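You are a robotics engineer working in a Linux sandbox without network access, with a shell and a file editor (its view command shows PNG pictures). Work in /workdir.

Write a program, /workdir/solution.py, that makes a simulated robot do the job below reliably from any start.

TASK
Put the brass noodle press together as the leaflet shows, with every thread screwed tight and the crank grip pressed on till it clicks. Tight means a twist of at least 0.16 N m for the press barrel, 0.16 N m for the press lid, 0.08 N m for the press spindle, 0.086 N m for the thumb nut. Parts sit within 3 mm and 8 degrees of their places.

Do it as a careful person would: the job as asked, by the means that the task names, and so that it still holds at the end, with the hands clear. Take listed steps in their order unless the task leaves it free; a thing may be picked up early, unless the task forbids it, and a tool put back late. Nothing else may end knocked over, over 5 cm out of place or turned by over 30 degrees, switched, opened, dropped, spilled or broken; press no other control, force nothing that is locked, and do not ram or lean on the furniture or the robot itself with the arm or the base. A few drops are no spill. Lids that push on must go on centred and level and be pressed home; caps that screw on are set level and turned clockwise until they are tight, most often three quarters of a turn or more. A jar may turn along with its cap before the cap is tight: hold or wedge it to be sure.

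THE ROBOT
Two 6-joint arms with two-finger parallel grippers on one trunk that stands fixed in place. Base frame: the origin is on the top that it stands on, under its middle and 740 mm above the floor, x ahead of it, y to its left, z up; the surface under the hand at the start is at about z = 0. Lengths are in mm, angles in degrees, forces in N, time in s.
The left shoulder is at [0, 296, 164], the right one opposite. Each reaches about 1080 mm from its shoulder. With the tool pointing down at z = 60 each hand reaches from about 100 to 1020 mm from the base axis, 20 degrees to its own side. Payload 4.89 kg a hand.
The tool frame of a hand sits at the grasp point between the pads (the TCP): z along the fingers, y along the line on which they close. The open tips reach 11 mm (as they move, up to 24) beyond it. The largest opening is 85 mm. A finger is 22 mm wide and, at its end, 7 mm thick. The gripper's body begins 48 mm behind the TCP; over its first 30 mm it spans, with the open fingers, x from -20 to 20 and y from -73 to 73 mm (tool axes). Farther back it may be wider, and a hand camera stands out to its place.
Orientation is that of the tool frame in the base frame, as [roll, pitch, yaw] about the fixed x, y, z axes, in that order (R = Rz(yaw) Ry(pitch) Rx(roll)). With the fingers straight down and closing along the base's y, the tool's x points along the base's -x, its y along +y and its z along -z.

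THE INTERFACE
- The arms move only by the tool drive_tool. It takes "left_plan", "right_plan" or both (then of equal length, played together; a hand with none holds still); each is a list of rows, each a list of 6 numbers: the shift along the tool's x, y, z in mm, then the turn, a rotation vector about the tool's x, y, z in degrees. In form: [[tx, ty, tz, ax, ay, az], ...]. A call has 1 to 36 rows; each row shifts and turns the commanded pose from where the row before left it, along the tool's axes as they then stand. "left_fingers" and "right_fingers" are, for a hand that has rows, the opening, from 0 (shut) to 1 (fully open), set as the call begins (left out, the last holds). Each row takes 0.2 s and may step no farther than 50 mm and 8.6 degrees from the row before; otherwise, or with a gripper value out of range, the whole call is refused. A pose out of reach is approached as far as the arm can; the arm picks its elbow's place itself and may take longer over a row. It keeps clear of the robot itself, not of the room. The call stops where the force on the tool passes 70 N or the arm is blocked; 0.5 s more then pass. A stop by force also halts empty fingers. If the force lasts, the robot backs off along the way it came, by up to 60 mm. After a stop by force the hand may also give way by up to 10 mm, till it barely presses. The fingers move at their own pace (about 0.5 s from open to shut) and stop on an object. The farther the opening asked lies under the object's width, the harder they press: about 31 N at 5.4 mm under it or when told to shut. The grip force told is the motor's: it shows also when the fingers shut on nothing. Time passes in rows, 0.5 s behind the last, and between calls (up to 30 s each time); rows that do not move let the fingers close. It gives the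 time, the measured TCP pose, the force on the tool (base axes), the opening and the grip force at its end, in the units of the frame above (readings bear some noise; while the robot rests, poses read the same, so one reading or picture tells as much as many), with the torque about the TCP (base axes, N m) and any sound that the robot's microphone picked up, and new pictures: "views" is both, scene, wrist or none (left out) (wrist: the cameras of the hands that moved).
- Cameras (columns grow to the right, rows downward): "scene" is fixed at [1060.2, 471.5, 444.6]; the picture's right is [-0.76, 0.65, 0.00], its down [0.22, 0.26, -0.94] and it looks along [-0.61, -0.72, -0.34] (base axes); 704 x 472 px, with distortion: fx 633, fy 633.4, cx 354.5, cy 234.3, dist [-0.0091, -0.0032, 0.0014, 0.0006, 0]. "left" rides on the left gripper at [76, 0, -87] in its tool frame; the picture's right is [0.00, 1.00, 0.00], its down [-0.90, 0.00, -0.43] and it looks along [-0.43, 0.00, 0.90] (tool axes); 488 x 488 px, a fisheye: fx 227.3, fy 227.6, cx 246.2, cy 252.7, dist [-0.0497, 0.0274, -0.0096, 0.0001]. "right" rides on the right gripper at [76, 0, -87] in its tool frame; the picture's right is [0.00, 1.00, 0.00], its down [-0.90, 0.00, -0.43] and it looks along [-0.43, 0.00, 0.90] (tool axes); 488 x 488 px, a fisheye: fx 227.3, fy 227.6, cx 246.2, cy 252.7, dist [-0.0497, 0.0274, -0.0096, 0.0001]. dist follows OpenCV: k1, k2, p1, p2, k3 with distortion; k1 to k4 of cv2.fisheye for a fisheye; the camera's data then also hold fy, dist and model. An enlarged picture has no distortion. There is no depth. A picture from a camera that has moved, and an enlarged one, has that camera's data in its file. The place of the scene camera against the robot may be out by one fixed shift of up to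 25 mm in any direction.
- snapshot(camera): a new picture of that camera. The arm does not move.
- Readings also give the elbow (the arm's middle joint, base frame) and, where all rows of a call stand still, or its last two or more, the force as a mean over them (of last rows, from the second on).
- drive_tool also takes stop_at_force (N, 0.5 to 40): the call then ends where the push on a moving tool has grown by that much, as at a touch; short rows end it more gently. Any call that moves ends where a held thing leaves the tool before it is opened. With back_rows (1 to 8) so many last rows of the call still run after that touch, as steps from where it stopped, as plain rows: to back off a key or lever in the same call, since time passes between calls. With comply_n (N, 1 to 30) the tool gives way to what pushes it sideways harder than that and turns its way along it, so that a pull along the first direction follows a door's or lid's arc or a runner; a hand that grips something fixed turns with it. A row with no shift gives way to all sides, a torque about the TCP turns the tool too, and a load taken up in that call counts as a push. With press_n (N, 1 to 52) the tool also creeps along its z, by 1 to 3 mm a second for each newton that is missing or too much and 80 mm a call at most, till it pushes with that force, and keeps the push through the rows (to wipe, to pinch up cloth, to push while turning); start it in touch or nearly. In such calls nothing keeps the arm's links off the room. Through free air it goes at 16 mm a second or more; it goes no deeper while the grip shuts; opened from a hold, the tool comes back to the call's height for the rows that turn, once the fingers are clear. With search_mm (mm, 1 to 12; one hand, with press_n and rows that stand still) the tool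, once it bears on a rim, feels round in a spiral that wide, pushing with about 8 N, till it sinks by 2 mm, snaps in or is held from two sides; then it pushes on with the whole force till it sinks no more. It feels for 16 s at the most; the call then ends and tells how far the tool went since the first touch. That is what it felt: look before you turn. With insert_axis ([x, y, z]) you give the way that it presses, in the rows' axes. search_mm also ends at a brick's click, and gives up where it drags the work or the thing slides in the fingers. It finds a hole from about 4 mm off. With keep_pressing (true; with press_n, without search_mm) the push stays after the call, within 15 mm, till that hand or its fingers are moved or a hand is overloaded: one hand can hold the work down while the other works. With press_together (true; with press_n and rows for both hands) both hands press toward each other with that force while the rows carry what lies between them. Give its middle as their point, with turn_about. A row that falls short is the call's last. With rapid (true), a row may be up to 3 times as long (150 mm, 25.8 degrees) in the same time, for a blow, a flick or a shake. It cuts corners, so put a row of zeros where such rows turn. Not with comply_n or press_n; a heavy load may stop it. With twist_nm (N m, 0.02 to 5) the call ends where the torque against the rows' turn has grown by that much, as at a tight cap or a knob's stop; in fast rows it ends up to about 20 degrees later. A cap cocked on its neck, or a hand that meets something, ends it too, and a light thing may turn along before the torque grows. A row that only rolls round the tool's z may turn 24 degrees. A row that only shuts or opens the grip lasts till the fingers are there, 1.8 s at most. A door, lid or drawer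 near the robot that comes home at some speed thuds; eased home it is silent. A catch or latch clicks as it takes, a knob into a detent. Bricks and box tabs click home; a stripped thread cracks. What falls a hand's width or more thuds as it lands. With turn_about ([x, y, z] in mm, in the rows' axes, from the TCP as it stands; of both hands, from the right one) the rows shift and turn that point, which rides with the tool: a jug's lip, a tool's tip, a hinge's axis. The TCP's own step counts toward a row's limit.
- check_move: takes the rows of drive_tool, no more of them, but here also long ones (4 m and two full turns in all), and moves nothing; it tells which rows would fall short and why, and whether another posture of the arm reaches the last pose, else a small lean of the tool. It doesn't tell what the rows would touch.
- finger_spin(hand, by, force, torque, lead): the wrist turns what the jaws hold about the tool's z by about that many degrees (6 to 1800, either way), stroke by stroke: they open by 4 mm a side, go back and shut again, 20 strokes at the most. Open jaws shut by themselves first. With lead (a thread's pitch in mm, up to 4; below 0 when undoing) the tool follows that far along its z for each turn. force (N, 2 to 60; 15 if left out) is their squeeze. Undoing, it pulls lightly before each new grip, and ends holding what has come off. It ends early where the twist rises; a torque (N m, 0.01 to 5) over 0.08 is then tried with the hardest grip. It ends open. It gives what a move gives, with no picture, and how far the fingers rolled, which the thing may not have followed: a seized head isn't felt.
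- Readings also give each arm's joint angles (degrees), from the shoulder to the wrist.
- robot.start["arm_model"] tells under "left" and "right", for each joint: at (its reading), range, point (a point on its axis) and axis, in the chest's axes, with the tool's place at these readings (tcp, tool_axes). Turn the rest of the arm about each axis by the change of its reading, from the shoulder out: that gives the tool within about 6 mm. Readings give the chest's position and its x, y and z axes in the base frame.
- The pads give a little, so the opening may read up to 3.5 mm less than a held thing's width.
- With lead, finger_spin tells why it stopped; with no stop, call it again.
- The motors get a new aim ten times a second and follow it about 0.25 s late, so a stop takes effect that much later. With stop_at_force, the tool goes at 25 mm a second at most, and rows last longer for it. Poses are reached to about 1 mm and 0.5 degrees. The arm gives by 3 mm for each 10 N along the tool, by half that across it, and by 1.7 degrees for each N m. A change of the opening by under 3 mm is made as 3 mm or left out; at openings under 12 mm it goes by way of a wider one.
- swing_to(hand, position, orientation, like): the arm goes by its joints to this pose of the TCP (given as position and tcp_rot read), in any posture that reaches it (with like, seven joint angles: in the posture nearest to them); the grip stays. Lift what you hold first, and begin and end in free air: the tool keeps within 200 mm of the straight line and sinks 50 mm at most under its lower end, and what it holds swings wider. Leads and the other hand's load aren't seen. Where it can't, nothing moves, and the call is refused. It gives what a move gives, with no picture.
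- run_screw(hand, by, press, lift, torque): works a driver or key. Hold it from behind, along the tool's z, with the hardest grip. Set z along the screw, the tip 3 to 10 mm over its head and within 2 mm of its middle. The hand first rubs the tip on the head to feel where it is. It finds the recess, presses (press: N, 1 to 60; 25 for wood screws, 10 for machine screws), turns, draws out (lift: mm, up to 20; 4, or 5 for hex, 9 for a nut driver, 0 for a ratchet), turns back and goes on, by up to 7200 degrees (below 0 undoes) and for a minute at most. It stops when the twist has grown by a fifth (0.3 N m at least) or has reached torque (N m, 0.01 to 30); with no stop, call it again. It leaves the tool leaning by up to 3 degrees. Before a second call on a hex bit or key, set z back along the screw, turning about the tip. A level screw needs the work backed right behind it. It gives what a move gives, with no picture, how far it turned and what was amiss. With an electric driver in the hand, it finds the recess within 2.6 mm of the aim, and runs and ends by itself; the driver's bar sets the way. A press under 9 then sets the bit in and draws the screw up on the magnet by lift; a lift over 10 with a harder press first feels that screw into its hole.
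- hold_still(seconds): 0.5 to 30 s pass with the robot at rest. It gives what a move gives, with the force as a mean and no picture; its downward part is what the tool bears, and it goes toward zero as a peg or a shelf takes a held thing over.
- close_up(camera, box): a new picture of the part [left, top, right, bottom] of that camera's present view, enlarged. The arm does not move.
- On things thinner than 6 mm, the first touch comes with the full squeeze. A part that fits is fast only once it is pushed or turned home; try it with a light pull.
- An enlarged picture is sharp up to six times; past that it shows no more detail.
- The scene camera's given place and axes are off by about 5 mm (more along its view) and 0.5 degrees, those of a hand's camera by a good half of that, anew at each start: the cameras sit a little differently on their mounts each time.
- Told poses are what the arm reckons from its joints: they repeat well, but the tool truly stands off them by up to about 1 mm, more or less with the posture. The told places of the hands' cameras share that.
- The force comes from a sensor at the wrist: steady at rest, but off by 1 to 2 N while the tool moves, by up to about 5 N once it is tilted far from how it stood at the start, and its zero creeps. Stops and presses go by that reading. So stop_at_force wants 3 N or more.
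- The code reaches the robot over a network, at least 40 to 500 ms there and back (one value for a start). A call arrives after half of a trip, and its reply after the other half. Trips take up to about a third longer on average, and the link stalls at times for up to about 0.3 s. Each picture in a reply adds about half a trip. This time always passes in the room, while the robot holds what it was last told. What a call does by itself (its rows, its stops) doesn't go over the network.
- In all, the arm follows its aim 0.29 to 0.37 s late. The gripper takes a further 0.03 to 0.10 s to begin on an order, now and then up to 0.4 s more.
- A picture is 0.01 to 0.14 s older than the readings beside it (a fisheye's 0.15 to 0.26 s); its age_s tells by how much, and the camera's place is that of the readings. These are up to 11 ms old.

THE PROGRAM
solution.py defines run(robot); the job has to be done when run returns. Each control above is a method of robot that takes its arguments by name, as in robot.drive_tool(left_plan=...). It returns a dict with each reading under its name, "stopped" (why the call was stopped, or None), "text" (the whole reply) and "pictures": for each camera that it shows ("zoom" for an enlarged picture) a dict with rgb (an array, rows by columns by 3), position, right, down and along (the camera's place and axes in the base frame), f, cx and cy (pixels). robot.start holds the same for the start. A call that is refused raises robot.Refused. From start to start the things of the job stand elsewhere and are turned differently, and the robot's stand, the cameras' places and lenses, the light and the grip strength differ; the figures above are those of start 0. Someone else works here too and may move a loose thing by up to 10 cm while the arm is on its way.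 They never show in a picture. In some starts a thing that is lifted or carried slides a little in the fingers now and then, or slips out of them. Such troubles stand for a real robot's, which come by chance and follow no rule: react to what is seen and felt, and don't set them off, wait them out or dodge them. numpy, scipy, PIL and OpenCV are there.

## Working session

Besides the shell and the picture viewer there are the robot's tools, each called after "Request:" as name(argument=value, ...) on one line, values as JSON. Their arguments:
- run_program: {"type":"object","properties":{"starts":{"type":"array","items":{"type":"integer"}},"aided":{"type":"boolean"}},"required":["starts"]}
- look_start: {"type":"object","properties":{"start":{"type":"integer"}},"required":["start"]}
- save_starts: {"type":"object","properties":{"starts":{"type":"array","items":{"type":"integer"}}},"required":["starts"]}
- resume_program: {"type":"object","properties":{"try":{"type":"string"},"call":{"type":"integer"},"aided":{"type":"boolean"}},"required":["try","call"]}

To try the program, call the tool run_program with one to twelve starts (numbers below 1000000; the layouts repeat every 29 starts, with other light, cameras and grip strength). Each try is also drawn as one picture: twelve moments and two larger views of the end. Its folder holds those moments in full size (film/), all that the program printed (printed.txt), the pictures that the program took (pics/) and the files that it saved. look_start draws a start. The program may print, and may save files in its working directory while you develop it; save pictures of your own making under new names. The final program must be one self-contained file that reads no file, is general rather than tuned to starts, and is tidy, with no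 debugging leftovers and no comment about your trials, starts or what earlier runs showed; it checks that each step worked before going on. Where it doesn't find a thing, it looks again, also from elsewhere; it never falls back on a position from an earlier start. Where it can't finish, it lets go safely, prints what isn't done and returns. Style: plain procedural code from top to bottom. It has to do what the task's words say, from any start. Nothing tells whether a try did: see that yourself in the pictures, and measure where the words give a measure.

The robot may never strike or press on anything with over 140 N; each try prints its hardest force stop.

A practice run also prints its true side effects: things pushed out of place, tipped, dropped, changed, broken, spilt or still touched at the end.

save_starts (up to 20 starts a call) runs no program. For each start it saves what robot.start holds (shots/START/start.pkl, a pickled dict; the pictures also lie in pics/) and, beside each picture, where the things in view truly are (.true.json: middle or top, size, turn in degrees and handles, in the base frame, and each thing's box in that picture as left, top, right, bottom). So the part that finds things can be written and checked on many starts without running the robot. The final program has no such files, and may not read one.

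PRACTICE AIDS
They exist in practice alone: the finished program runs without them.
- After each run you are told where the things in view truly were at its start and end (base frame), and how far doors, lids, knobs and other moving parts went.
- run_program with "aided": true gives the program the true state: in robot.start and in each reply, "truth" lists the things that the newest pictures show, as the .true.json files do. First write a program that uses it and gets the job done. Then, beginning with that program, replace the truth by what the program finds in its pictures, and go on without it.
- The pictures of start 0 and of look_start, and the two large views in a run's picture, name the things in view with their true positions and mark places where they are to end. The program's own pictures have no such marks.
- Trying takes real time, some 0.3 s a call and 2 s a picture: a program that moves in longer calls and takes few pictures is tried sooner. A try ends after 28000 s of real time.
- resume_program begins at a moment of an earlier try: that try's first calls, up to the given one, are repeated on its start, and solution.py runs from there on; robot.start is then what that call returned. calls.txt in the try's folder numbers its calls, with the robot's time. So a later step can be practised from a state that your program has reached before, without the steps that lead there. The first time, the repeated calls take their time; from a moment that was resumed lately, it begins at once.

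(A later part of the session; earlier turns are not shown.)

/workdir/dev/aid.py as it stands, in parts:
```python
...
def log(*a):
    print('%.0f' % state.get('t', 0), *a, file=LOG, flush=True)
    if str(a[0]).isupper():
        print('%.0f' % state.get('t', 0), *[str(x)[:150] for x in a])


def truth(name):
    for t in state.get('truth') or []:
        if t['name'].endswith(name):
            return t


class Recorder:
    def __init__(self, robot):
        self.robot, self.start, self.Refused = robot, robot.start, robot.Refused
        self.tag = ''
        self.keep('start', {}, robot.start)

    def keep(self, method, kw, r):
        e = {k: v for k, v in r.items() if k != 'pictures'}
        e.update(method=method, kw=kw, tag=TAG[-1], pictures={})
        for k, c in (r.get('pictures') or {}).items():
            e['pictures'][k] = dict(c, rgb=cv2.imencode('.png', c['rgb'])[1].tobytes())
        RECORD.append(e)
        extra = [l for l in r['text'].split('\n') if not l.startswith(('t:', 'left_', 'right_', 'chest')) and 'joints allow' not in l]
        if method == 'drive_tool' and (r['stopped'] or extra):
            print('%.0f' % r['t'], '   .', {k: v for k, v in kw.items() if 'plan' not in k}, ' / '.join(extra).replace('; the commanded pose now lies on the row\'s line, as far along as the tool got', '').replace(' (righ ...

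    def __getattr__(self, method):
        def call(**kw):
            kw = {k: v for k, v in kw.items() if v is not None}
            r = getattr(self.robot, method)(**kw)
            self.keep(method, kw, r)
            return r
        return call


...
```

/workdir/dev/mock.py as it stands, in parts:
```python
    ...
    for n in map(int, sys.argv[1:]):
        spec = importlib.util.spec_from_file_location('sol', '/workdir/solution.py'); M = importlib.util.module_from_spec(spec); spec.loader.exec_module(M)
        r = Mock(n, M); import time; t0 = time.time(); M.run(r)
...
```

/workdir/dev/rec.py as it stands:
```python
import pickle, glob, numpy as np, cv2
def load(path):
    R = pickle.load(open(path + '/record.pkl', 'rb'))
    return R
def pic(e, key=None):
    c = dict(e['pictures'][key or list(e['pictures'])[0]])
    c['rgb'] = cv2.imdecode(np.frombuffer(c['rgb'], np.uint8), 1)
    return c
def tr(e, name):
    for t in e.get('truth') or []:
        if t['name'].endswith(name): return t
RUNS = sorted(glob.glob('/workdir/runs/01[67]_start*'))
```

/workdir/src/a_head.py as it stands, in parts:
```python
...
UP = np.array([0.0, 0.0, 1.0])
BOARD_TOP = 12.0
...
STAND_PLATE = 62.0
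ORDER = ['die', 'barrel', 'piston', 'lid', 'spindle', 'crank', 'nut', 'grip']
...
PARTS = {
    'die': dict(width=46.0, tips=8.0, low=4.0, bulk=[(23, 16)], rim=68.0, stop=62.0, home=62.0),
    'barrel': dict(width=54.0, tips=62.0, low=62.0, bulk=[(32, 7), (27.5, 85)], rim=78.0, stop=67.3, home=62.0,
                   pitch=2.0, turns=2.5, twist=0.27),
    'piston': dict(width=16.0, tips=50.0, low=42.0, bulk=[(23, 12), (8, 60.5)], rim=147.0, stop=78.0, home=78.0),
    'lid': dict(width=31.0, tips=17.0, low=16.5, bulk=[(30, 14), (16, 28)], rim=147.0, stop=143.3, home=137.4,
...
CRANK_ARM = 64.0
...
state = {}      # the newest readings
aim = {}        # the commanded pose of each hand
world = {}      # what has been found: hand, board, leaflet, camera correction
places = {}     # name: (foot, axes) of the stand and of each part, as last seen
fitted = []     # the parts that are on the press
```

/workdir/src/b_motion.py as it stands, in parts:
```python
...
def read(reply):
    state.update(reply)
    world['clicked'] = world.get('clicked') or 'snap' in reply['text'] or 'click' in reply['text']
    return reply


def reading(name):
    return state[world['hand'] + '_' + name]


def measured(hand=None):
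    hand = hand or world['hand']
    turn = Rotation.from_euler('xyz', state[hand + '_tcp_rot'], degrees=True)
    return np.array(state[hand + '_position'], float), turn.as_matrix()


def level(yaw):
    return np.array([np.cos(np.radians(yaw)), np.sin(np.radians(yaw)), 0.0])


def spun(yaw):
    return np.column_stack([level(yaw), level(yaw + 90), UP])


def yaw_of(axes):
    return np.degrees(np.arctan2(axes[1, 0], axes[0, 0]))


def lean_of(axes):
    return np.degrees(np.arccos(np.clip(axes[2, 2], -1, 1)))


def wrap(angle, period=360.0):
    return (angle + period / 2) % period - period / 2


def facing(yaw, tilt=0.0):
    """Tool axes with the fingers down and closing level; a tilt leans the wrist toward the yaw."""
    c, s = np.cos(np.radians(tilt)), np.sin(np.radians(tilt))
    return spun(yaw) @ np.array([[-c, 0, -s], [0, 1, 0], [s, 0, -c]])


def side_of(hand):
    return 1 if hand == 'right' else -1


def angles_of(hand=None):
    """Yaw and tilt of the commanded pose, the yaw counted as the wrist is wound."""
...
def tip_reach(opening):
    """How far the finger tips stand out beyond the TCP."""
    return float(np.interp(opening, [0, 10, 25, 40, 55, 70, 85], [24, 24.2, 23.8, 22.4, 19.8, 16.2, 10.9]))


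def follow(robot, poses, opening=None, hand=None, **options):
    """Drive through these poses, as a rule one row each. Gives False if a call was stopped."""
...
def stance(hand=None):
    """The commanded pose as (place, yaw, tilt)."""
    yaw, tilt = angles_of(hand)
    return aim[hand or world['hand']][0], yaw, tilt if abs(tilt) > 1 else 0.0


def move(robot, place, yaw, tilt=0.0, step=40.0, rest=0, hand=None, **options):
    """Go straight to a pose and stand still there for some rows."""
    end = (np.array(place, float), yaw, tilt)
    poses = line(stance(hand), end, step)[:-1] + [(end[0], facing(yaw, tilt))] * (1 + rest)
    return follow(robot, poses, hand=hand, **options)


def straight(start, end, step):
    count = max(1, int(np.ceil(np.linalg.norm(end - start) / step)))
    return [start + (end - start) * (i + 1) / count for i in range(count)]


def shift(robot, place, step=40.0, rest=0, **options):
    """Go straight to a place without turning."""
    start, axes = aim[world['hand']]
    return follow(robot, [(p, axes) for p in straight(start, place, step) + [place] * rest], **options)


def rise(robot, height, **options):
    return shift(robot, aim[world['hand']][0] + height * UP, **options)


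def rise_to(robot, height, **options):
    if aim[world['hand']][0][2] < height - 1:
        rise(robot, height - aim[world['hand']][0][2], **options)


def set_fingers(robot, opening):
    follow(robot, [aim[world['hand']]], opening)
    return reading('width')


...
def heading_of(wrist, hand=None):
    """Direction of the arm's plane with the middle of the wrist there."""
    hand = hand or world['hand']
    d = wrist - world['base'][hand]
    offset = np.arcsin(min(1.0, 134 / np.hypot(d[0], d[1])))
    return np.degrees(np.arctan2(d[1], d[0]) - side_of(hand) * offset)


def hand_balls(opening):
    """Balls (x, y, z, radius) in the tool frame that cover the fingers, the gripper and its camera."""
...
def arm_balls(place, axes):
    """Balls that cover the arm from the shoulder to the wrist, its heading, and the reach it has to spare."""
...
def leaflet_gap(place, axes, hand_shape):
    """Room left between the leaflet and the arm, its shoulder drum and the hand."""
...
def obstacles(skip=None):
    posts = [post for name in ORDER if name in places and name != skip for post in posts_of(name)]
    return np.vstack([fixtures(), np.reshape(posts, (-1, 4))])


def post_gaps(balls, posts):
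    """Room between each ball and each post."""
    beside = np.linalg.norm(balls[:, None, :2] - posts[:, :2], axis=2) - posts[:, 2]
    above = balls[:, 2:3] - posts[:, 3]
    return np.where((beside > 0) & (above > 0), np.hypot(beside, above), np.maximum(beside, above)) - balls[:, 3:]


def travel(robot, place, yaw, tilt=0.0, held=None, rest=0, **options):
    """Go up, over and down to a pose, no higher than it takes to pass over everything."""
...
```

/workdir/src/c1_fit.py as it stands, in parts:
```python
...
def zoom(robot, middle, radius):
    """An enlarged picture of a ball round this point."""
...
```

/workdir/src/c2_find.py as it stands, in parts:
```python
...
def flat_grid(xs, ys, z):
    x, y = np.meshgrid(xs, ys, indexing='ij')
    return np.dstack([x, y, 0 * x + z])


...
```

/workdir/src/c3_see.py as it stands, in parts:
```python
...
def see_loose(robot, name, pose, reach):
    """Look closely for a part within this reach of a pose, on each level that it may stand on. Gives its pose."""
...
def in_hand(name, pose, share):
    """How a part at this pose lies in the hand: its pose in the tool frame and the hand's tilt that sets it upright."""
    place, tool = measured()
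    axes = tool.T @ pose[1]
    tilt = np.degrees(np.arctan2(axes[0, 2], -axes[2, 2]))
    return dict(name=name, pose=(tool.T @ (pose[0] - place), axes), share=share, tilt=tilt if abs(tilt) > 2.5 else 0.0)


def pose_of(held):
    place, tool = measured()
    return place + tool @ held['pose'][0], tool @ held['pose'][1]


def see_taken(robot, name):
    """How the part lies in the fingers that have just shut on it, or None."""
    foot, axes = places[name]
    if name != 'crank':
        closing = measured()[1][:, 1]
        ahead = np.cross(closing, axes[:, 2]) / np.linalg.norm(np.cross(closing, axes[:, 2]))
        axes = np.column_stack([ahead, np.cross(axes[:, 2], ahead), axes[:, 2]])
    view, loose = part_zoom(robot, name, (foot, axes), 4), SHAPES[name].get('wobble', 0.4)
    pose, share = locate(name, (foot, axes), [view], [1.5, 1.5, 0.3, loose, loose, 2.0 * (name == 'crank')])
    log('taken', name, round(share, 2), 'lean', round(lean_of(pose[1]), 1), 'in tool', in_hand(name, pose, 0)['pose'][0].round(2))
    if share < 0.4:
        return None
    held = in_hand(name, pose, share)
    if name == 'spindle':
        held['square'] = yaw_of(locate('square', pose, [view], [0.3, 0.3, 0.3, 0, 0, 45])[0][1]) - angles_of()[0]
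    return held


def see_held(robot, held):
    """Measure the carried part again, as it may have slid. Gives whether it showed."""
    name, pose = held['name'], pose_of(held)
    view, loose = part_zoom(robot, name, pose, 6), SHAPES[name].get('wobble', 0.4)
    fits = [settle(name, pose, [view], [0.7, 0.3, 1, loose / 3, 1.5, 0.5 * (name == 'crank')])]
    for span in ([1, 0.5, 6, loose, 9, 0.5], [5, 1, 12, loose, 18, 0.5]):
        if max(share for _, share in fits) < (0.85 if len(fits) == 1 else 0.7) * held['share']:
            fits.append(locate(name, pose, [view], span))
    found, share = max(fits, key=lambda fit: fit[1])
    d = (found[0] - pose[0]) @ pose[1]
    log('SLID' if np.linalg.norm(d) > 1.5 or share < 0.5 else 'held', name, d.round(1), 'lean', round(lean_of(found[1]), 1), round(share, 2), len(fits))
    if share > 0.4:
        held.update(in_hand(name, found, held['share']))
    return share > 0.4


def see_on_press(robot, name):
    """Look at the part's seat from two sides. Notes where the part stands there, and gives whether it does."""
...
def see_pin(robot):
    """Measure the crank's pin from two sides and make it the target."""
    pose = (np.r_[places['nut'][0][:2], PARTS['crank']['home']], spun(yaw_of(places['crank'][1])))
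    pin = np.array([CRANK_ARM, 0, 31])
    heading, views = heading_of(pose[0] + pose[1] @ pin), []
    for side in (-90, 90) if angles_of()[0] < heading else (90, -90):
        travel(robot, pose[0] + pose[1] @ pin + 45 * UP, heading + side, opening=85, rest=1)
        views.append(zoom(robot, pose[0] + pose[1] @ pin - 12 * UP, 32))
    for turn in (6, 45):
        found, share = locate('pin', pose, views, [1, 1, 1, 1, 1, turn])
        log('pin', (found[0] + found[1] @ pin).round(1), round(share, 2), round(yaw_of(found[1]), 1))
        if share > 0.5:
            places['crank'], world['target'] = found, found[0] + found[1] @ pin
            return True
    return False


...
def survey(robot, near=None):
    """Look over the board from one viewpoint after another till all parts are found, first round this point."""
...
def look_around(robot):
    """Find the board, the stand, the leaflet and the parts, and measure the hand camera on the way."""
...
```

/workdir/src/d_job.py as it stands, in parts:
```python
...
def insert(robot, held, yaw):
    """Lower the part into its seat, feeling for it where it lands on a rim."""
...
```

```bash
cd /workdir; cat > dev/t_moves.py <<'EOF'
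import sys, glob, numpy as np
sys.path.insert(0,'/workdir/dev')
from rec import *
for run in sorted(glob.glob('/workdir/runs/01[67]_start*')):
    R=load(run)
    last={}; cur=''
    st={'t':0}
    print(run.split('/')[-1], len(R))
    for i,e in enumerate(R):
        prev=dict(st)
        st.update({k:v for k,v in e.items() if k.startswith('right_') or k=='t'})
        if e['tag'].startswith('see_loose'): cur=e['tag'].split()[-1]
        if e.get('stopped') and 'left the tool' in e['stopped']:
            print('   slip', i, cur, np.round(st['right_position']), 'prev', np.round(prev['right_position']), prev['t'], st['t'], R[i-1]['tag'])
        for t in e.get('truth') or []:
            n=t['name'].split()[-1]
            p=np.array(t['centre'],float)
            if n in last and abs(p[2]-last[n][0][2])<2 and p[2]<75 and np.hypot(*(p-last[n][0])[:2])>4:
                print('   moved', n, 'between', last[n][1], last[n][2], 'and', i, e['tag'], np.round(last[n][0]), np.round(p), 'turn', last[n][3], t['yaw'], 't',last[n][4], st['t'], 'hand', np.round(st['right_position']))
            last[n]=(p,i,e['tag'],t['yaw'],st['t'])
EOF
python3 dev/t_moves.py; grep -h -i "moved\|lost\|slid" runs/015_start*/printed.txt | head -30
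```

```text
016_start3 317
   moved die between 25 look_around and 26  [ 402. -228.   20.] [ 430. -281.   20.] turn -162.0 176.0 t 30.9 34.7 hand [ 402. -228.   74.]
016_start8 281
   moved piston between 76 see_fitted barrel and 77  [ 447. -321.   42.] [ 493. -339.   42.] turn -22.0 -21.0 t 112.8 116.2 hand [ 448. -322.  122.]
   moved piston between 77  and 78 see_loose piston [ 493. -339.   42.] [ 502. -343.   42.] turn -21.0 -21.0 t 116.2 116.2 hand [ 448. -322.  122.]
   moved piston between 78 see_loose piston and 79  [ 502. -343.   42.] [ 535. -356.   42.] turn -21.0 -21.0 t 116.2 117.8 hand [ 504. -344.  122.]
017_start1 295
017_start10 310
017_start12 303
017_start13 319
017_start18 319
   slip 59 barrel [ 531. -295.  168.] prev [ 525. -320.   94.] 95.8 98.3 see_taken barrel
017_start19 292
   moved die between 22 look_around and 23  [ 700. -217.   20.] [ 651. -255.   20.] turn -129.0 -130.0 t 24.5 27.8 hand [ 701. -217.   74.]
   moved boom between 32  and 32  [ 580.  130. -231.] [ 530.  130. -231.] turn -90.0 -90.0 t 36.9 36.9 hand [ 566. -160.  109.]
   moved boom between 32  and 33 see_held die [ 530.  130. -231.] [ 580.  130. -231.] turn -90.0 -90.0 t 36.9 36.9 hand [ 566. -160.  109.]
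   moved boom between 33 see_held die and 33 see_held die [ 580.  130. -231.] [ 530.  130. -231.] turn -90.0 -90.0 t 36.9 36.9 hand [ 566. -160.  109.]
   moved boom between 33 see_held die and 34  [ 530.  130. -231.] [ 580.  130. -231.] turn -90.0 -90.0 t 36.9 38.3 hand [ 566. -160.  100.]
   moved boom between 34  and 34  [ 580.  130. -231.] [ 530.  130. -231.] turn -90.0 -90.0 t 38.3 38.3 hand [ 566. -160.  100.]
   moved boom between 34  and 35  [ 530.  130. -231.] [ 580.  130. -231.] turn -90.0 -90.0 t 38.3 41.2 hand [ 566. -160.   92.]
   moved boom between 35  and 35  [ 580.  130. -231.] [ 530.  130. -231.] turn -90.0 -90.0 t 41.2 41.2 hand [ 566. -160.   92.]
   moved boom between 35  and 36  [ 530.  130. -231.] [ 580.  130. -231.] turn -90.0 -90.0 t 41.2 42.3 hand [ 566. -160.   92.]
   moved boom between 36  and 36  [ 580.  130. -231.] [ 530.  130. -231.] turn -90.0 -90.0 t 42.3 42.3 hand [ 566. -160.   92.]
   moved boom between 36  and 135  [ 530.  130. -231.] [ 580.  130. -231.] turn -90.0 -90.0 t 42.3 206.9 hand [716.  34. 121.]
   moved boom between 135  and 135  [ 580.  130. -231.] [ 530.  130. -231.] turn -90.0 -90.0 t 206.9 206.9 hand [716.  34. 121.]
   moved boom between 135  and 136 see_loose spindle [ 530.  130. -231.] [ 580.  130. -231.] turn -90.0 -90.0 t 206.9 206.9 hand [716.  34. 121.]
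   moved boom between 136 see_loose spindle and 136 see_loose spindle [ 580.  130. -231.] [ 530.  130. -231.] turn -90.0 -90.0 t 206.9 206.9 hand [716.  34. 121.]
   moved boom between 136 see_loose spindle and 137  [ 530.  130. -231.] [ 580.  130. -231.] turn -90.0 -90.0 t 206.9 207.9 hand [716.  34. 106.]
   moved boom between 137  and 137  [ 580.  130. -231.] [ 530.  130. -231.] turn -90.0 -90.0 t 207.9 207.9 hand [716.  34. 106.]
   moved boom between 137  and 138  [ 530.  130. -231.] [ 580.  130. -231.] turn -90.0 -90.0 t 207.9 210.5 hand [716.  34.  66.]
   moved boom between 138  and 138  [ 580.  130. -231.] [ 530.  130. -231.] turn -90.0 -90.0 t 210.5 210.5 hand [716.  34.  66.]
   moved boom between 138  and 139 see_between spindle [ 530.  130. -231.] [ 580.  130. -231.] turn -90.0 -90.0 t 210.5 210.5 hand [716.  34.  66.]
   moved boom between 139 see_between spindle and 139 see_between spindle [ 580.  130. -231.] [ 530.  130. -231.] turn -90.0 -90.0 t 210.5 210.5 hand [716.  34.  66.]
   moved boom between 139 see_between spindle and 140  [ 530.  130. -231.] [ 580.  130. -231.] turn -90.0 -90.0 t 210.5 211.7 hand [716.  33.  66.]
   moved boom between 140  and 140  [ 580.  130. -231.] [ 530.  130. -231.] turn -90.0 -90.0 t 211.7 211.7 hand [716.  33.  66.]
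   moved boom between 140  and 141 see_taken spindle [ 530.  130. -231.] [ 580.  130. -231.] turn -90.0 -90.0 t 211.7 211.7 hand [716.  33.  66.]
   moved boom between 141 see_taken spindle and 141 see_taken spindle [ 580.  130. -231.] [ 530.  130. -231.] turn -90.0 -90.0 t 211.7 211.7 hand [716.  33.  66.]
   moved boom between 141 see_taken spindle and 142  [ 530.  130. -231.] [ 580.  130. -231.] turn -90.0 -90.0 t 211.7 213.3 hand [664. -34.  92.]
   moved boom between 142  and 142  [ 580.  130. -231.] [ 530.  130. -231.] turn -90.0 -90.0 t 213.3 213.3 hand [664. -34.  92.]
   moved boom between 142  and 193  [ 530.  130. -231.] [ 580.  130. -231.] turn -90.0 -90.0 t 213.3 331.1 hand [633.  11.  78.]
   moved boom between 193  and 193  [ 580.  130. -231.] [ 530.  130. -231.] turn -90.0 -90.0 t 331.1 331.1 hand [633.  11.  78.]
   moved boom between 193  and 194 see_loose crank [ 530.  130. -231.] [ 580.  130. -231.] turn -90.0 -90.0 t 331.1 331.1 hand [633.  11.  78.]
   moved boom between 194 see_loose crank and 194 see_loose crank [ 580.  130. -231.] [ 530.  130. -231.] turn -90.0 -90.0 t 331.1 331.1 hand [633.  11.  78.]
   moved boom between 194 see_loose crank and 195  [ 530.  130. -231.] [ 580.  130. -231.] turn -90.0 -90.0 t 331.1 332.1 hand [633.  12.  63.]
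   moved boom between 195  and 195  [ 580.  130. -231.] [ 530.  130. -231.] turn -90.0 -90.0 t 332.1 332.1 hand [633.  12.  63.]
   moved boom between 195  and 196  [ 530.  130. -231.] [ 580.  130. -231.] turn -90.0 -90.0 t 332.1 334.1 hand [633.  11.  47.]
   moved boom between 196  and 196  [ 580.  130. -231.] [ 530.  130. -231.] turn -90.0 -90.0 t 334.1 334.1 hand [633.  11.  47.]
   moved boom between 196  and 197 see_between crank [ 530.  130. -231.] [ 580.  130. -231.] turn -90.0 -90.0 t 334.1 334.1 hand [633.  11.  47.]
   moved boom between 197 see_between crank and 197 see_between crank [ 580.  130. -231.] [ 530.  130. -231.] turn -90.0 -90.0 t 334.1 334.1 hand [633.  11.  47.]
   moved boom between 197 see_between crank and 198  [ 530.  130. -231.] [ 580.  130. -231.] turn -90.0 -90.0 t 334.1 335.3 hand [633.  11.  47.]
   moved boom between 198  and 198  [ 580.  130. -231.] [ 530.  130. -231.] turn -90.0 -90.0 t 335.3 335.3 hand [633.  11.  47.]
   moved boom between 198  and 199 see_taken crank [ 530.  130. -231.] [ 580.  130. -231.] turn -90.0 -90.0 t 335.3 335.3 hand [633.  11.  47.]
   moved boom between 199 see_taken crank and 199 see_taken crank [ 580.  130. -231.] [ 530.  130. -231.] turn -90.0 -90.0 t 335.3 335.3 hand [633.  11.  47.]
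   moved boom between 212  and 212  [ 530.  130. -231.] [ 580.  130. -231.] turn -90.0 -90.0 t 355.5 355.5 hand [542.   2.  77.]
   moved boom between 212  and 213 see_loose nut [ 580.  130. -231.] [ 530.  130. -231.] turn -90.0 -90.0 t 355.5 355.5 hand [542.   2.  77.]
   moved boom between 213 see_loose nut and 213 see_loose nut [ 530.  130. -231.] [ 580.  130. -231.] turn -90.0 -90.0 t 355.5 355.5 hand [542.   2.  77.]
   moved boom between 213 see_loose nut and 214  [ 580.  130. -231.] [ 530.  130. -231.] turn -90.0 -90.0 t 355.5 356.6 hand [542.   2.  62.]
   moved boom between 214  and 214  [ 530.  130. -231.] [ 580.  130. -231.] turn -90.0 -90.0 t 356.6 356.6 hand [542.   2.  62.]
   moved boom between 214  and 215  [ 580.  130. -231.] [ 530.  130. -231.] turn -90.0 -90.0 t 356.6 358.3 hand [542.   2.  43.]
   moved boom between 215  and 215  [ 530.  130. -231.] [ 580.  130. -231.] turn -90.0 -90.0 t 358.3 358.3 hand [542.   2.  43.]
   moved boom between 215  and 216 see_between nut [ 580.  130. -231.] [ 530.  130. -231.] turn -90.0 -90.0 t 358.3 358.3 hand [542.   2.  43.]
   moved boom between 216 see_between nut and 216 see_between nut [ 530.  130. -231.] [ 580.  130. -231.] turn -90.0 -90.0 t 358.3 358.3 hand [542.   2.  43.]
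   moved boom between 216 see_between nut and 217  [ 580.  130. -231.] [ 530.  130. -231.] turn -90.0 -90.0 t 358.3 359.7 hand [542.   2.  43.]
   moved boom between 217  and 217  [ 530.  130. -231.] [ 580.  130. -231.] turn -90.0 -90.0 t 359.7 359.7 hand [542.   2.  43.]
   moved boom between 217  and 218 see_taken nut [ 580.  130. -231.] [ 530.  130. -231.] turn -90.0 -90.0 t 359.7 359.7 hand [542.   2.  43.]
   moved boom between 218 see_taken nut and 218 see_taken nut [ 530.  130. -231.] [ 580.  130. -231.] turn -90.0 -90.0 t 359.7 359.7 hand [542.   2.  43.]
   moved boom between 218 see_taken nut and 265  [ 580.  130. -231.] [ 530.  130. -231.] turn -90.0 -90.0 t 359.7 455.3 hand [542. 120. 101.]
   moved boom between 265  and 265  [ 530.  130. -231.] [ 580.  130. -231.] turn -90.0 -90.0 t 455.3 455.3 hand [542. 120. 101.]
   moved boom between 265  and 266 see_loose grip [ 580.  130. -231.] [ 530.  130. -231.] turn -90.0 -90.0 t 455.3 455.3 hand [542. 120. 101.]
   moved boom between 266 see_loose grip and 266 see_loose grip [ 530.  130. -231.] [ 580.  130. -231.] turn -90.0 -90.0 t 455.3 455.3 hand [542. 120. 101.]
   moved boom between 266 see_loose grip and 267  [ 580.  130. -231.] [ 530.  130. -231.] turn -90.0 -90.0 t 455.3 456.4 hand [542. 120.  86.]
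   moved boom between 267  and 267  [ 530.  130. -231.] [ 580.  130. -231.] turn -90.0 -90.0 t 456.4 456.4 hand [542. 120.  86.]
   moved boom between 267  and 268  [ 580.  130. -231.] [ 530.  130. -231.] turn -90.0 -90.0 t 456.4 458.5 hand [542. 120.  58.]
   moved boom between 268  and 268  [ 530.  130. -231.] [ 580.  130. -231.] turn -90.0 -90.0 t 458.5 458.5 hand [542. 120.  58.]
   moved boom between 268  and 269 see_between grip [ 580.  130. -231.] [ 530.  130. -231.] turn -90.0 -90.0 t 458.5 458.5 hand [542. 120.  58.]
   moved boom between 269 see_between grip and 269 see_between grip [ 530.  130. -231.] [ 580.  130. -231.] turn -90.0 -90.0 t 458.5 458.5 hand [542. 120.  58.]
   moved boom between 269 see_between grip and 270  [ 580.  130. -231.] [ 530.  130. -231.] turn -90.0 -90.0 t 458.5 459.8 hand [542. 120.  58.]
   moved boom between 270  and 270  [ 530.  130. -231.] [ 580.  130. -231.] turn -90.0 -90.0 t 459.8 459.8 hand [542. 120.  58.]
   moved boom between 270  and 271 see_taken grip [ 580.  130. -231.] [ 530.  130. -231.] turn -90.0 -90.0 t 459.8 459.8 hand [542. 120.  58.]
   moved boom between 271 see_taken grip and 271 see_taken grip [ 530.  130. -231.] [ 580.  130. -231.] turn -90.0 -90.0 t 459.8 459.8 hand [542. 120.  58.]
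   moved boom between 271 see_taken grip and 272  [ 580.  130. -231.] [ 530.  130. -231.] turn -90.0 -90.0 t 459.8 461.4 hand [543.  61.  90.]
   moved boom between 272  and 272  [ 530.  130. -231.] [ 580.  130. -231.] turn -90.0 -90.0 t 461.4 461.4 hand [543.  61.  90.]
017_start2 322
017_start4 299
017_start5 321
   slip 30 die [ 621. -310.   52.] prev [ 641. -361.   41.] 32.5 34.5 see_taken die
   moved die between 29 see_taken die and 30  [ 641. -361.   20.] [ 622. -312.   20.] turn 15.0 14.0 t 32.5 34.5 hand [ 621. -310.   52.]
017_start7 283
Refused: row 1 steps farther than a row can; nothing moved
Refused: row 1 steps farther than a row can; nothing moved
Refused: row 1 steps farther than a row can; nothing moved
Refused: row 1 steps farther than a row can; nothing moved
Refused: row 1 steps farther than a row can; nothing moved
Refused: row 1 steps farther than a row can; nothing moved
Refused: row 1 steps farther than a row can; nothing moved
Refused: row 1 steps farther than a row can; nothing moved
Refused: row 1 steps farther than a row can; nothing moved
Refused: row 1 steps farther than a row can; nothing moved
Refused: row 1 steps farther than a row can; nothing moved
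Refused: row 1 steps farther than a row can; nothing moved
```

```bash
cd /workdir; cp src/d_job.py dev/d_job_old.py; rm src/shapes_tmp.py; cat > src/d_job.py <<'EOF'


# ---------------------------------------------------------------- taking a part

def grasp_point(name, tilt):
    """Where the part's foot is to lie in the tool frame."""
    part = PARTS[name]
    tips = part['tips'] if tilt == 0 else part['low']
    pinch = np.array([-min(8.0, 0.3 * tilt), 0, tip_reach(part['width'])])
    along = np.array([10.0, 0, 0]) if name == 'crank' else 0
    return pinch + along - tips * facing(0, tilt)[2]


def grasp_choices(name, tilts, tried):
    """Ways to take a standing part, as (cost, yaw, tilt, opening). Yaws that have been tried in vain cost more."""
    part, foot, posts, choices = PARTS[name], places[name][0], obstacles(name), []
    for tilt in tilts:
        around = heading_of(foot + 120 * np.sin(np.radians(tilt)) * level(90 * side_of(world['hand'])))
        yaws = around + np.arange(-150, 151, 15.0)
        if name == 'crank':
            yaws = [around + np.clip(wrap(yaw_of(places[name][1]) - around), -171, 171)]
        for yaw in yaws:
            axes = facing(yaw, tilt)
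            place = foot - axes @ grasp_point(name, tilt)
            arm, heading, spare = arm_balls(place, axes)
            eye = place + axes @ world['mount'][0] + 40 * UP
            sight = np.array([(*(eye + s * (foot + 10 * UP - eye)), 6) for s in np.linspace(0.2, 0.85, 8)])
            hidden = post_gaps(sight, posts).min() < 0
            room = leaflet_gap(place, axes, hand_balls(85))
            cost = (0.2 * tilt + 15 * (tilt > 0) + 0.01 * abs(yaw - heading) + 6 * hidden + 2 * max(0, 10 - room)
                    + 10 * max(0, 15 - spare) + 10 * max(0, 15 - post_gaps(arm, posts).min())
                    + 5 * sum(abs(wrap(yaw - other)) < 40 for other in tried))
            for margin in (8.0, 5.0, 3.0):
                opening = part['width'] + 2 * margin
                shape = hand_balls(opening)
                gap = post_gaps(np.c_[place + shape[:, :3] @ axes.T, shape[:, 3]], posts).min()
                tight = 0.3 * max(0, 15 - gap) + 8 * max(0, 4 - gap) + 1.5 * (8 - margin)
                choices.append((cost + tight, yaw, tilt, opening))
    return choices


def best_grasp(name, tried):
    choices = grasp_choices(name, [0], tried)
    if min(choices)[0] > 15 and name != 'crank' and places[name][0][2] < STAND_PLATE - 10:
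        choices += grasp_choices(name, [15, 25, 35, 45], tried)
    return min(choices)[1:]


def holding(name):
    return abs(reading('width') - PARTS[name]['width']) < 4 and reading('gripper_force') > 5


def pick(robot, name, tried):
    """Look at the part from close by and take it. Gives how it lies in the hand, or None."""
    part, expected = PARTS[name], places[name]
    yaw, tilt, opening = best_grasp(name, tried)
    local, hover = grasp_point(name, tilt), (part['bulk'][-1][1] - part['tips'] + 25) * UP
    travel(robot, expected[0] - facing(yaw, tilt) @ local + hover, yaw, tilt, opening=opening, rest=1)
    tried.append(yaw)
    pose = see_loose(robot, name, places.pop(name), 12)
    if pose is None:
        return None
    places[name] = pose
    if np.linalg.norm(pose[0] - expected[0]) > 4:
        log('MOVED', name, (pose[0] - expected[0]).round(1))
        tried.pop()
        return None
    if name == 'crank':
        yaw += np.clip(wrap(yaw_of(pose[1]) - yaw), -3, 3)
    offset = facing(yaw, tilt) @ local
    move(robot, pose[0] - offset + hover - 15 * UP, yaw, tilt)
    if shift(robot, pose[0] - offset, step=5, rest=1, stop_at_force=5):
        between = see_loose(robot, name, pose, 4)
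        if between is not None:
            places[name] = between
            off = (between[0] - offset - measured()[0]) * [1, 1, 0]
            log('centre', name, 'yaw', round(yaw), 'tilt', tilt, 'opening', opening, off.round(2))
            if np.linalg.norm(off) > 0.3:
                shift(robot, aim[world['hand']][0] + off)
            set_fingers(robot, 0)
            if holding(name):
                tried.pop()
                return see_taken(robot, name)
            set_fingers(robot, opening)
    log('NO GRIP', name, state['stopped'], reading('width'))
    shift(robot, pose[0] - offset + hover, step=15)
    return None


def free_spot(name):
    """The nearest free place on the board where the part can be taken from straight above."""
    middle, yaw = world['board']
    radius = PARTS[name]['bulk'][0][0] if name != 'crank' else CRANK_ARM + 10
    grid = flat_grid(np.arange(-320, 321, 20), np.arange(-130, 131, 20), BOARD_TOP).reshape(-1, 3)
    spots = middle + grid @ spun(yaw).T
    gaps = post_gaps(np.c_[spots, np.full(len(spots), radius)], obstacles(name)).min(axis=1)
    costs = []
    for spot, gap in zip(spots[gaps > 10], gaps[gaps > 10]):
        axes = facing(heading_of(spot) + 90 * side_of(world['hand']))
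        place = spot - axes @ grasp_point(name, 0)
        room = leaflet_gap(place, axes, hand_balls(85))
        far = max(0, 40 - arm_balls(place, axes)[2])
        costs.append(np.linalg.norm(spot - places[name][0]) + 30 * max(0, 14 - room) + 8 * max(0, 40 - gap) + 30 * far)
    return spots[gaps > 10][np.argmin(costs)]


def put_down(robot, held):
    """Stand the held part on a free place of the board."""
    name, part, yaw = held['name'], PARTS[held['name']], angles_of()[0]
    target = free_spot(name) - facing(yaw, held['tilt']) @ held['pose'][0]
    travel(robot, target + 12 * UP, yaw, held['tilt'], held)
    if holding(name):
        shift(robot, target - 8 * UP, step=2, stop_at_force=3)
    if not holding(name):
        log('LOST', name, 'putting down', measured()[0].round())
        places.pop(name)
        return
    rise(robot, 0.8)
    foot, axes = pose_of(held)
    places[name] = (np.r_[foot[:2], BOARD_TOP], spun(yaw_of(axes)))
    set_fingers(robot, part['width'] + 12)
    rise(robot, part['bulk'][-1][1] - part['tips'] + 25, step=15)


# ---------------------------------------------------------------- setting it on the press

def start_yaw(held):
    """The hand's yaw for setting the part on: wound back for a thread, and so that the crank lies along the board."""
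    heading, board_yaw = heading_of(world['target']), world['board'][1]
    if held['name'] == 'crank':
        return heading + np.clip(wrap(world['crank yaw'] - heading), -171, 171)
    if held['name'] == 'spindle':
        return heading + 150 - (heading + 150 + held['square'] - board_yaw) % 90
    return heading + (150 if 'pitch' in PARTS[held['name']] else 0)


def carry(robot, held, yaw):
    """Bring the held part over its seat: low across the board, then up beside the press."""
    name = held['name']
    target = np.r_[world['target'][:2], PARTS[name]['rim'] + 12] - facing(yaw, held['tilt']) @ held['pose'][0]
    start = aim[world['hand']][0]
    away = np.linalg.norm((start - target)[:2])
    if away > 200:
        beside = np.r_[target[:2] + (start - target)[:2] * 160 / away, start[2] + 10]
        posts = obstacles(name)
        near = np.linalg.norm(posts[:, :2] - beside[:2], axis=1) < posts[:, 2] + 70
        beside[2] += max(posts[near, 3], default=BOARD_TOP) - pose_of(held)[0][2]
        if not travel(robot, beside, angles_of()[0], held['tilt'], held):
            return False
    return travel(robot, target, yaw, held['tilt'], held, rest=1)


def insert(robot, held, yaw):
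    """Lower the part into its seat, feeling for it where it lands on a rim. Gives whether it went in."""
    name, part, hand = held['name'], PARTS[held['name']], world['hand']
    axes = facing(yaw, held['tilt'])
    above = np.r_[world['target'][:2], part['rim'] + 3.5]
    move(robot, above - axes @ held['pose'][0], yaw, held['tilt'], step=5, rest=1)
    off = pose_of(held)[0] - above
    way = [aim[hand][0]]
    for height, step in ((part['rim'] - 4, 1.5), (part['stop'] + 5, 4.0), (part['stop'] - 2, 1.2)):
        place = aim[hand][0] - np.r_[0.7 * off[:2], off[2]] + (max(height, part['stop'] - 2) - above[2]) * UP
        if place[2] < way[-1][2]:
            way += straight(way[-1], place, step)
    follow(robot, [(place, axes) for place in way[1:]], stop_at_force=4)
    for options in (dict(press_n=7), dict(press_n=8, search_mm=3)):
        log('down', name, (pose_of(held)[0] - np.r_[above[:2], part['stop']]).round(2), reading('wrist_force'))
        if pose_of(held)[0][2] < part['stop'] + 1.2 or not holding(name):
            break
        follow(robot, [aim[hand]] * 5, insert_axis=[float(v) for v in -axes[2]], **options)
        if part['stop'] + 3 < pose_of(held)[0][2] < part['rim'] - 3:
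            rise(robot, part['stop'] - 2 - pose_of(held)[0][2], step=2, stop_at_force=5)
    return holding(name) and pose_of(held)[0][2] < part['stop'] + 2.2


def set_on(robot, held):
    """Carry the part to the press and seat it. Where it won't go in, it is stood on the board again."""
    name, yaw = held['name'], start_yaw(held)
    for turn in (0, 3, -3):
        if carry(robot, held, yaw + turn) and holding(name):
            see_held(robot, held)
            if insert(robot, held, yaw + turn):
                return True
            log('NOT IN', name, (pose_of(held)[0] - np.r_[world['target'][:2], PARTS[name]['stop']]).round(1))
            if holding(name):
                rise(robot, PARTS[name]['rim'] + 12 - pose_of(held)[0][2], step=5)
        if not holding(name):
            log('LOST', name, measured()[0].round(), 'foot', pose_of(held)[0].round(), state['stopped'])
            places.pop(name)
            return False
    put_down(robot, held)
    return False


# ---------------------------------------------------------------- making it fast

def turn_down(robot, held, angle, step, **options):
    """Turn the held part clockwise about its own axis, following its thread.
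    Gives the angle turned and whether it ran free."""
    (place, yaw, tilt), local = stance(), held['pose'][0]
    foot = place + facing(yaw, tilt) @ local
    if tilt or abs(local[0]) > 2:
        step = min(step, 8.4)
    count = max(1, int(np.ceil(abs(angle) / step)))
    poses = []
    for turned in np.arange(1, count + 1) * angle / count:
        axes = facing(yaw - turned, tilt)
        poses.append((foot - axes @ local - PARTS[held['name']]['pitch'] * turned / 360 * UP, axes))
    free = follow(robot, poses, **options)
    return yaw - angles_of()[0], free


def regrip(robot, name, turned):
    """Wind the wrist back with open fingers and take the seated part from straight above."""
    part, yaw = PARTS[name], heading_of(world['target']) + 150
    foot = np.r_[world['target'][:2], max(part['stop'] - part['pitch'] * turned / 360, part['home'])]
    set_fingers(robot, part['width'] + 9)
    move(robot, foot - facing(yaw) @ grasp_point(name, 0), yaw, step=10)
    zero = reading('wrist_torque')[2]
    set_fingers(robot, 0)
    return dict(name=name, tilt=0.0, pose=(grasp_point(name, 0), facing(0).T), zero=zero)


def screw_home(robot, name, held):
    """Screw the part down stroke by stroke, then tighten it in small steps, reading the twist at rest.
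    A part that isn't held stands in its seat, and its height tells how far it has been turned at the most."""
    part = PARTS[name]
    total, turned = 360 * part['turns'], 0.0
    if held is None:
        turned = 360 * (part['stop'] + 0.7 - places[name][0][2]) / part['pitch']
    for _ in range(int(total / 280) + 7):
        held = held or regrip(robot, name, turned)
        if not holding(name):
            return False
        room, free, done = angles_of()[0] - heading_of(world['target']) + 150, True, 0.0
        if turned < total - 100:
            angle = min(room if held['tilt'] == 0 else 90, total - 70 - turned)
            done, free = turn_down(robot, held, angle, 23.9, twist_nm=0.1)
            turned, room = turned + done, room - done
        if free and turned >= total - 100 and room > 20:
            done, free = turn_down(robot, held, room, 5.0, twist_nm=0.08)
            turned, room = turned + done, room - done
        log('stroke', name, round(turned), free, pose_of(held)[0].round(1), reading('wrist_force'), reading('wrist_torque')[2], reading('width'))
        if not free and turned < total - 250:
            log('COCKED', name, round(turned), state['stopped'])
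            turned += turn_down(robot, held, -min(done + 15, 60), 8.0)[0]
            room = -90
        while not free and room > -10:
            done, _ = turn_down(robot, held, 2.0, 2.0)
            turned, room = turned + done, room - done
            log('  creep', round(turned), reading('wrist_torque')[2], held.get('zero'))
            if reading('wrist_torque')[2] - held.get('zero', 0.0) >= part['twist']:
                return True
        held = None
    return False


def let_go(robot, name):
    """Open the fingers and draw them up off the part."""
    part = PARTS[name]
    if reading('width') < part['width'] + 4:
        set_fingers(robot, part['width'] + (4 if name == 'piston' else 10))
    top = max(part['stop'] + part['bulk'][-1][1], part['rim'] + 10 * (name == 'crank'))
    rise_to(robot, top + 50, step=10)


def press_grip(robot):
    """Push the grip home with the shut finger tips, harder if need be, till it clicks."""
    top = PARTS['grip']['stop'] + PARTS['grip']['bulk'][-1][1]
    over = np.r_[world['target'][:2], top + tip_reach(0) + 12]
    for force in (27, 36, 45):
        move(robot, over, angles_of()[0], opening=0, rest=3)
        if rise(robot, -18, step=2, stop_at_force=4):
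            break
        follow(robot, [aim[world['hand']]] * 10, press_n=force)
        log('pressed', force, measured()[0].round(1), world['clicked'])
        if world['clicked']:
            break
    rise_to(robot, over[2] + 15, step=15)
    return world['clicked']


# ---------------------------------------------------------------- the job

def seated(name, height):
    """Whether the part was last seen straight on its seat, no higher than this."""
    if name not in places:
        return False
    foot, axes = places[name]
    return (np.linalg.norm((foot - world['target'])[:2]) < 3 and PARTS[name]['home'] - 3 < foot[2] < height
            and lean_of(axes) < (10 if name == 'crank' else 5))


def search(robot, name):
    """Look for a part that has gone from its place or from the fingers, first round the hand."""
    near = measured()[0]
    rise_to(robot, 265)
    if np.linalg.norm((near - world['target'])[:2]) > 90 or not see_on_press(robot, name):
        survey(robot, near)
    return name in places


def fit_part(robot, name):
    """Fetch one part, set it on and make it fast, starting over where a step didn't work."""
    part, tried = PARTS[name], []
    world['clicked'] = False
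    for _ in range(12):
        if name not in places and not search(robot, name):
            return False
        held = None
        if not seated(name, part['stop'] + 2):
            held = pick(robot, name, tried)
            if held is not None and angles_of()[1] > 10:
                put_down(robot, held)
                continue
            if held is None or not set_on(robot, held):
                continue
        fast = screw_home(robot, name, held) if 'pitch' in part else True
        let_go(robot, name)
        if name == 'grip':
            fast = press_grip(robot)
        see_on_press(robot, name)
        if fast and seated(name, part['home'] + 2):
            return True
        log('NOT FAST', name, fast, places.get(name, [None])[0])
    return False


def aim_at_next(robot, name):
    """Take the place of the next seat from the part that has just been fitted."""
    foot, axes = places[name]
    if name in ('barrel', 'lid', 'spindle'):
        world['target'] = foot + PARTS[name]['bulk'][-1][1] * axes[:, 2]
    if name == 'spindle':
        world['crank yaw'] = world['board'][1] + wrap(world['square'] - world['board'][1], 90)
    if name == 'nut':
        see_pin(robot)
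    log('target', world['target'].round(2), world.get('crank yaw'))


def withdraw(robot):
    """Set down whatever is still held, and lift the open hand clear."""
    aim[world['hand']] = measured()
    if reading('gripper_force') > 5 and reading('width') > 5:
        rise(robot, 20 - measured()[0][2], step=5, stop_at_force=4)
        set_fingers(robot, reading('width') + 10)
    rise_to(robot, 340, step=20)


def run(robot):
    read(robot.start)
    world['hand'] = 'right'
    world['base'] = {}
    for hand in ('left', 'right'):
        aim[hand] = measured(hand)
        world['base'][hand] = np.array(state['chest position']) + state['arm_model'][hand]['point'][0]
    try:
        if look_around(robot):
            for name in ORDER:
                if not fit_part(robot, name):
                    break
                fitted.append(name)
                aim_at_next(robot, name)
    except robot.Refused as refusal:
        print('A move was refused:', refusal)
    withdraw(robot)
    missing = [name for name in ORDER if name not in fitted]
    print('Not fitted: ' + ', '.join(missing) if missing else 'The press is assembled.')
EOF
python3 - <<'EOF'
import re
p='/workdir/src/c3_see.py'; s=open(p).read()
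s=s.replace('''    """How the part lies in the fingers that have just shut on it, or None."""''','''    """How the part lies in the fingers that have just shut on it."""''')
s=s.replace('''    if share < 0.4:
        return None
    held = in_hand(name, pose, share)
''','''    if share < 0.4:
        pose = (foot, axes)
    held = in_hand(name, pose, share)
''')
s=s.replace('''    """Measure the carried part again, as it may have slid. Gives whether it showed."""''','''    """Measure the carried part again, as it may have slid."""''')
s=s.replace('''        held.update(in_hand(name, found, held['share']))
    return share > 0.4
''','''        held.update(in_hand(name, found, held['share']))
''')
s=s.replace('''    pin = np.array([CRANK_ARM, 0, 31])
    heading, views = heading_of(pose[0] + pose[1] @ pin), []
    for side in (-90, 90) if angles_of()[0] < heading else (90, -90):
        travel(robot, pose[0] + pose[1] @ pin + 45 * UP, heading + side, opening=85, rest=1)
        views.append(zoom(robot, pose[0] + pose[1] @ pin - 12 * UP, 32))
''','''    pin = np.array([CRANK_ARM, 0, 31])
    world['target'] = pose[0] + pose[1] @ pin
    heading, views = heading_of(world['target']), []
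    for side in (-90, 90) if angles_of()[0] < heading else (90, -90):
        travel(robot, world['target'] + 45 * UP, heading + side, opening=85, rest=1)
        views.append(zoom(robot, world['target'] - 12 * UP, 32))
''')
s=s.replace('''found[0] + found[1] @ pin
            return True
    return False
''','''found[0] + found[1] @ pin
            break
''')
open(p,'w').write(s)
p='/workdir/dev/aid.py'; s=open(p).read()
s=s.replace('''class Recorder:''','''def miss(name, pose):
    t = truth(name)
    if t is None:
        return None
    c = np.array(t['centre'], float)
    foot = np.r_[c[:2] - (31.3 * level(t['yaw'])[:2] if name == 'crank' else 0), t['foot_top_z'][0]]
    return 'err %s tilt %s' % ((pose[0] - foot).round(1), t['tilt'])


class Recorder:''')
open(p,'w').write(s)
EOF
cat > dev/build.sh <<'EOF'
#!/bin/bash
cd /workdir
S="src/a_head.py src/a2_shapes.py src/b_motion.py src/c1_fit.py src/c2_find.py src/c3_see.py src/d_job.py"
if [ "$1" = final ]; then
  python3 - $S <<'PY'
import sys,re
parts=[re.sub(r'(?m)^\s*log\(.*\n','',open(f).read()).strip('\n') for f in sys.argv[1:]]
open('solution.py','w').write('\n\n\n'.join(parts)+'\n')
PY
else
  for f in $S dev/aid.py $2; do cat $f; echo; echo; done > solution.py
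fi
python3 -m py_compile solution.py && rm -rf __pycache__ && wc -l solution.py
EOF
chmod +x dev/build.sh; dev/build.sh
cat > dev/names.py <<'EOF'
import ast,sys,builtins
t=ast.parse(open('/workdir/solution.py').read())
top=set(dir(builtins))
for n in ast.walk(t):
    if isinstance(n,(ast.Import,ast.ImportFrom)): top|={(a.asname or a.name).split('.')[0] for a in n.names}
for n in t.body:
    if isinstance(n,(ast.FunctionDef,ast.ClassDef)): top.add(n.name)
    else: top|={m.id for m in ast.walk(n) if isinstance(m,ast.Name) and isinstance(m.ctx,ast.Store)}
used=set()
for n in t.body:
    loc={m.id for m in ast.walk(n) if isinstance(m,ast.Name) and isinstance(m.ctx,ast.Store)}|{a.arg for m in ast.walk(n) if isinstance(m,ast.arguments) for a in m.args+m.kwonlyargs+[x for x in (m.vararg,m.kwarg) if x]}|{m.name for m in ast.walk(n) if isinstance(m,(ast.FunctionDef,ast.ExceptHandler))}
    loads={m.id for m in ast.walk(n) if isinstance(m,ast.Name) and isinstance(m.ctx,ast.Load)}
    used|=loads
    for x in loads-loc-top: print('undefined',x,'in',getattr(n,'name',n.lineno))
    if isinstance(n,ast.FunctionDef):
        for x in {m.id for m in ast.walk(n) if isinstance(m,ast.Name) and isinstance(m.ctx,ast.Store)}-loads-{'_'}: print('unused local',x,'in',n.name)
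for x in top-set(dir(builtins))-used: print('unused',x)
EOF
python3 dev/names.py
```

```text
1385 solution.py
unused local place in in_sight
```

Request:
run_program(starts=[3,12], aided=true)

```text
start 3: the program ran to its end; ended at 567 s after 324 calls; force stops 0; side effects: none; picture: runs/018_start3/film.png
truly, at the start (base frame, mm): noodle die middle [402.0, -228.0, 20.0], turned -162.0 degrees; press piston middle [724.0, -361.0, 42.0], turned -167.0 degrees; press crank middle [635.0, 31.0, 36.0], turned 90.0 degrees; press barrel middle [643.0, -295.0, 55.0], turned -77.0 degrees; press lid middle [478.0, -418.0, 26.0], turned -134.0 degrees; press spindle middle [436.0, 125.0, 42.0], turned -166.0 degrees; thumb nut middle [598.0, 112.0, 20.0], turned 3.0 degrees; crank grip middle [581.0, 1.0, 32.0], turned 90.0 degrees; tambi press leaflet middle [215.0, -136.0, 133.0], turned 83.0 degrees; press stand middle [565.0, -160.0, 40.0], turned 90.0 degrees; tambi press work board middle [555.0, -160.0, 20.0], turned 90.0 degrees; maize cup middle [280.0, -680.0, 168.0], turned -90.0 degrees
truly, at the end (base frame, mm): noodle die middle [565.0, -160.0, 70.0], turned -158.0 degrees; press piston middle [565.0, -160.0, 108.0], turned -153.0 degrees; press crank middle [566.0, -129.0, 194.0], turned 88.0 degrees; press barrel middle [565.0, -160.0, 105.0], turned -85.0 degrees; press lid middle [565.0, -160.0, 151.0], turned 41.0 degrees; press spindle middle [565.0, -160.0, 170.0], turned -92.0 degrees; thumb nut middle [565.0, -160.0, 196.0], turned 79.0 degrees; crank grip middle [567.0, -96.0, 208.0], turned 82.0 degrees; press stand middle [565.0, -160.0, 40.0], turned 89.0 degrees; tambi press work board middle [555.0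, -160.0, 20.0], turned 90.0 degrees; tambi press leaflet middle [230.0, -138.0, 133.0], turned 86.0 degrees
The press is assembled.

start 12: the program ran to its end; ended at 539 s after 338 calls; force stops 0; side effects: none; picture: runs/018_start12/film.png
truly, at the start (base frame, mm): noodle die middle [552.0, -184.0, 20.0], turned 46.0 degrees; press piston middle [785.0, -147.0, 42.0], turned 48.0 degrees; press crank middle [427.0, 118.0, 36.0], turned 135.0 degrees; press barrel middle [542.0, 97.0, 55.0], turned -103.0 degrees; press lid middle [689.0, -93.0, 26.0], turned 90.0 degrees; press spindle middle [350.0, -110.0, 42.0], turned -100.0 degrees; thumb nut middle [362.0, 64.0, 20.0], turned 177.0 degrees; crank grip middle [341.0, 13.0, 32.0], turned -165.0 degrees; tambi press leaflet middle [296.0, -326.0, 133.0], turned 130.0 degrees; press stand middle [513.0, -67.0, 40.0], turned 135.0 degrees; tambi press work board middle [506.0, -74.0, 20.0], turned 135.0 degrees
truly, at the end (base frame, mm): noodle die middle [514.0, -67.0, 70.0], turned 104.0 degrees; press piston middle [514.0, -67.0, 108.0], turned 64.0 degrees; press crank middle [491.0, -45.0, 194.0], turned 134.0 degrees; press barrel middle [513.0, -67.0, 105.0], turned -137.0 degrees; press lid middle [513.0, -67.0, 151.0], turned -106.0 degrees; press spindle middle [513.0, -67.0, 170.0], turned 44.0 degrees; thumb nut middle [513.0, -67.0, 196.0], turned -56.0 degrees; crank grip middle [469.0, -21.0, 208.0], turned 129.0 degrees; press stand middle [513.0, -67.0, 40.0], turned 135.0 degrees; tambi press work board middle [506.0, -74.0, 20.0], turned 135.0 degrees; tambi press leaflet middle [298.0, -325.0, 133.0], turned 130.0 degrees
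174 LOST lid [689. -92. 167.] foot [689. -92. 126.] stopped in row 5 (right hand): the held thing left the tool; the commanded pose is now the measured one
191 SLID lid [ 0.2  0.2 -6.2] lean 0.2 0.78 2
396 LOST nut [361.  64. 214.] foot [361.  64. 182.] stopped in row 7 (right hand): the held thing left the tool; the commanded pose is now the measured one
411 SLID nut [ 0.2 -0.  -3.5] lean 0.2 0.58 2
The press is assembled.
```

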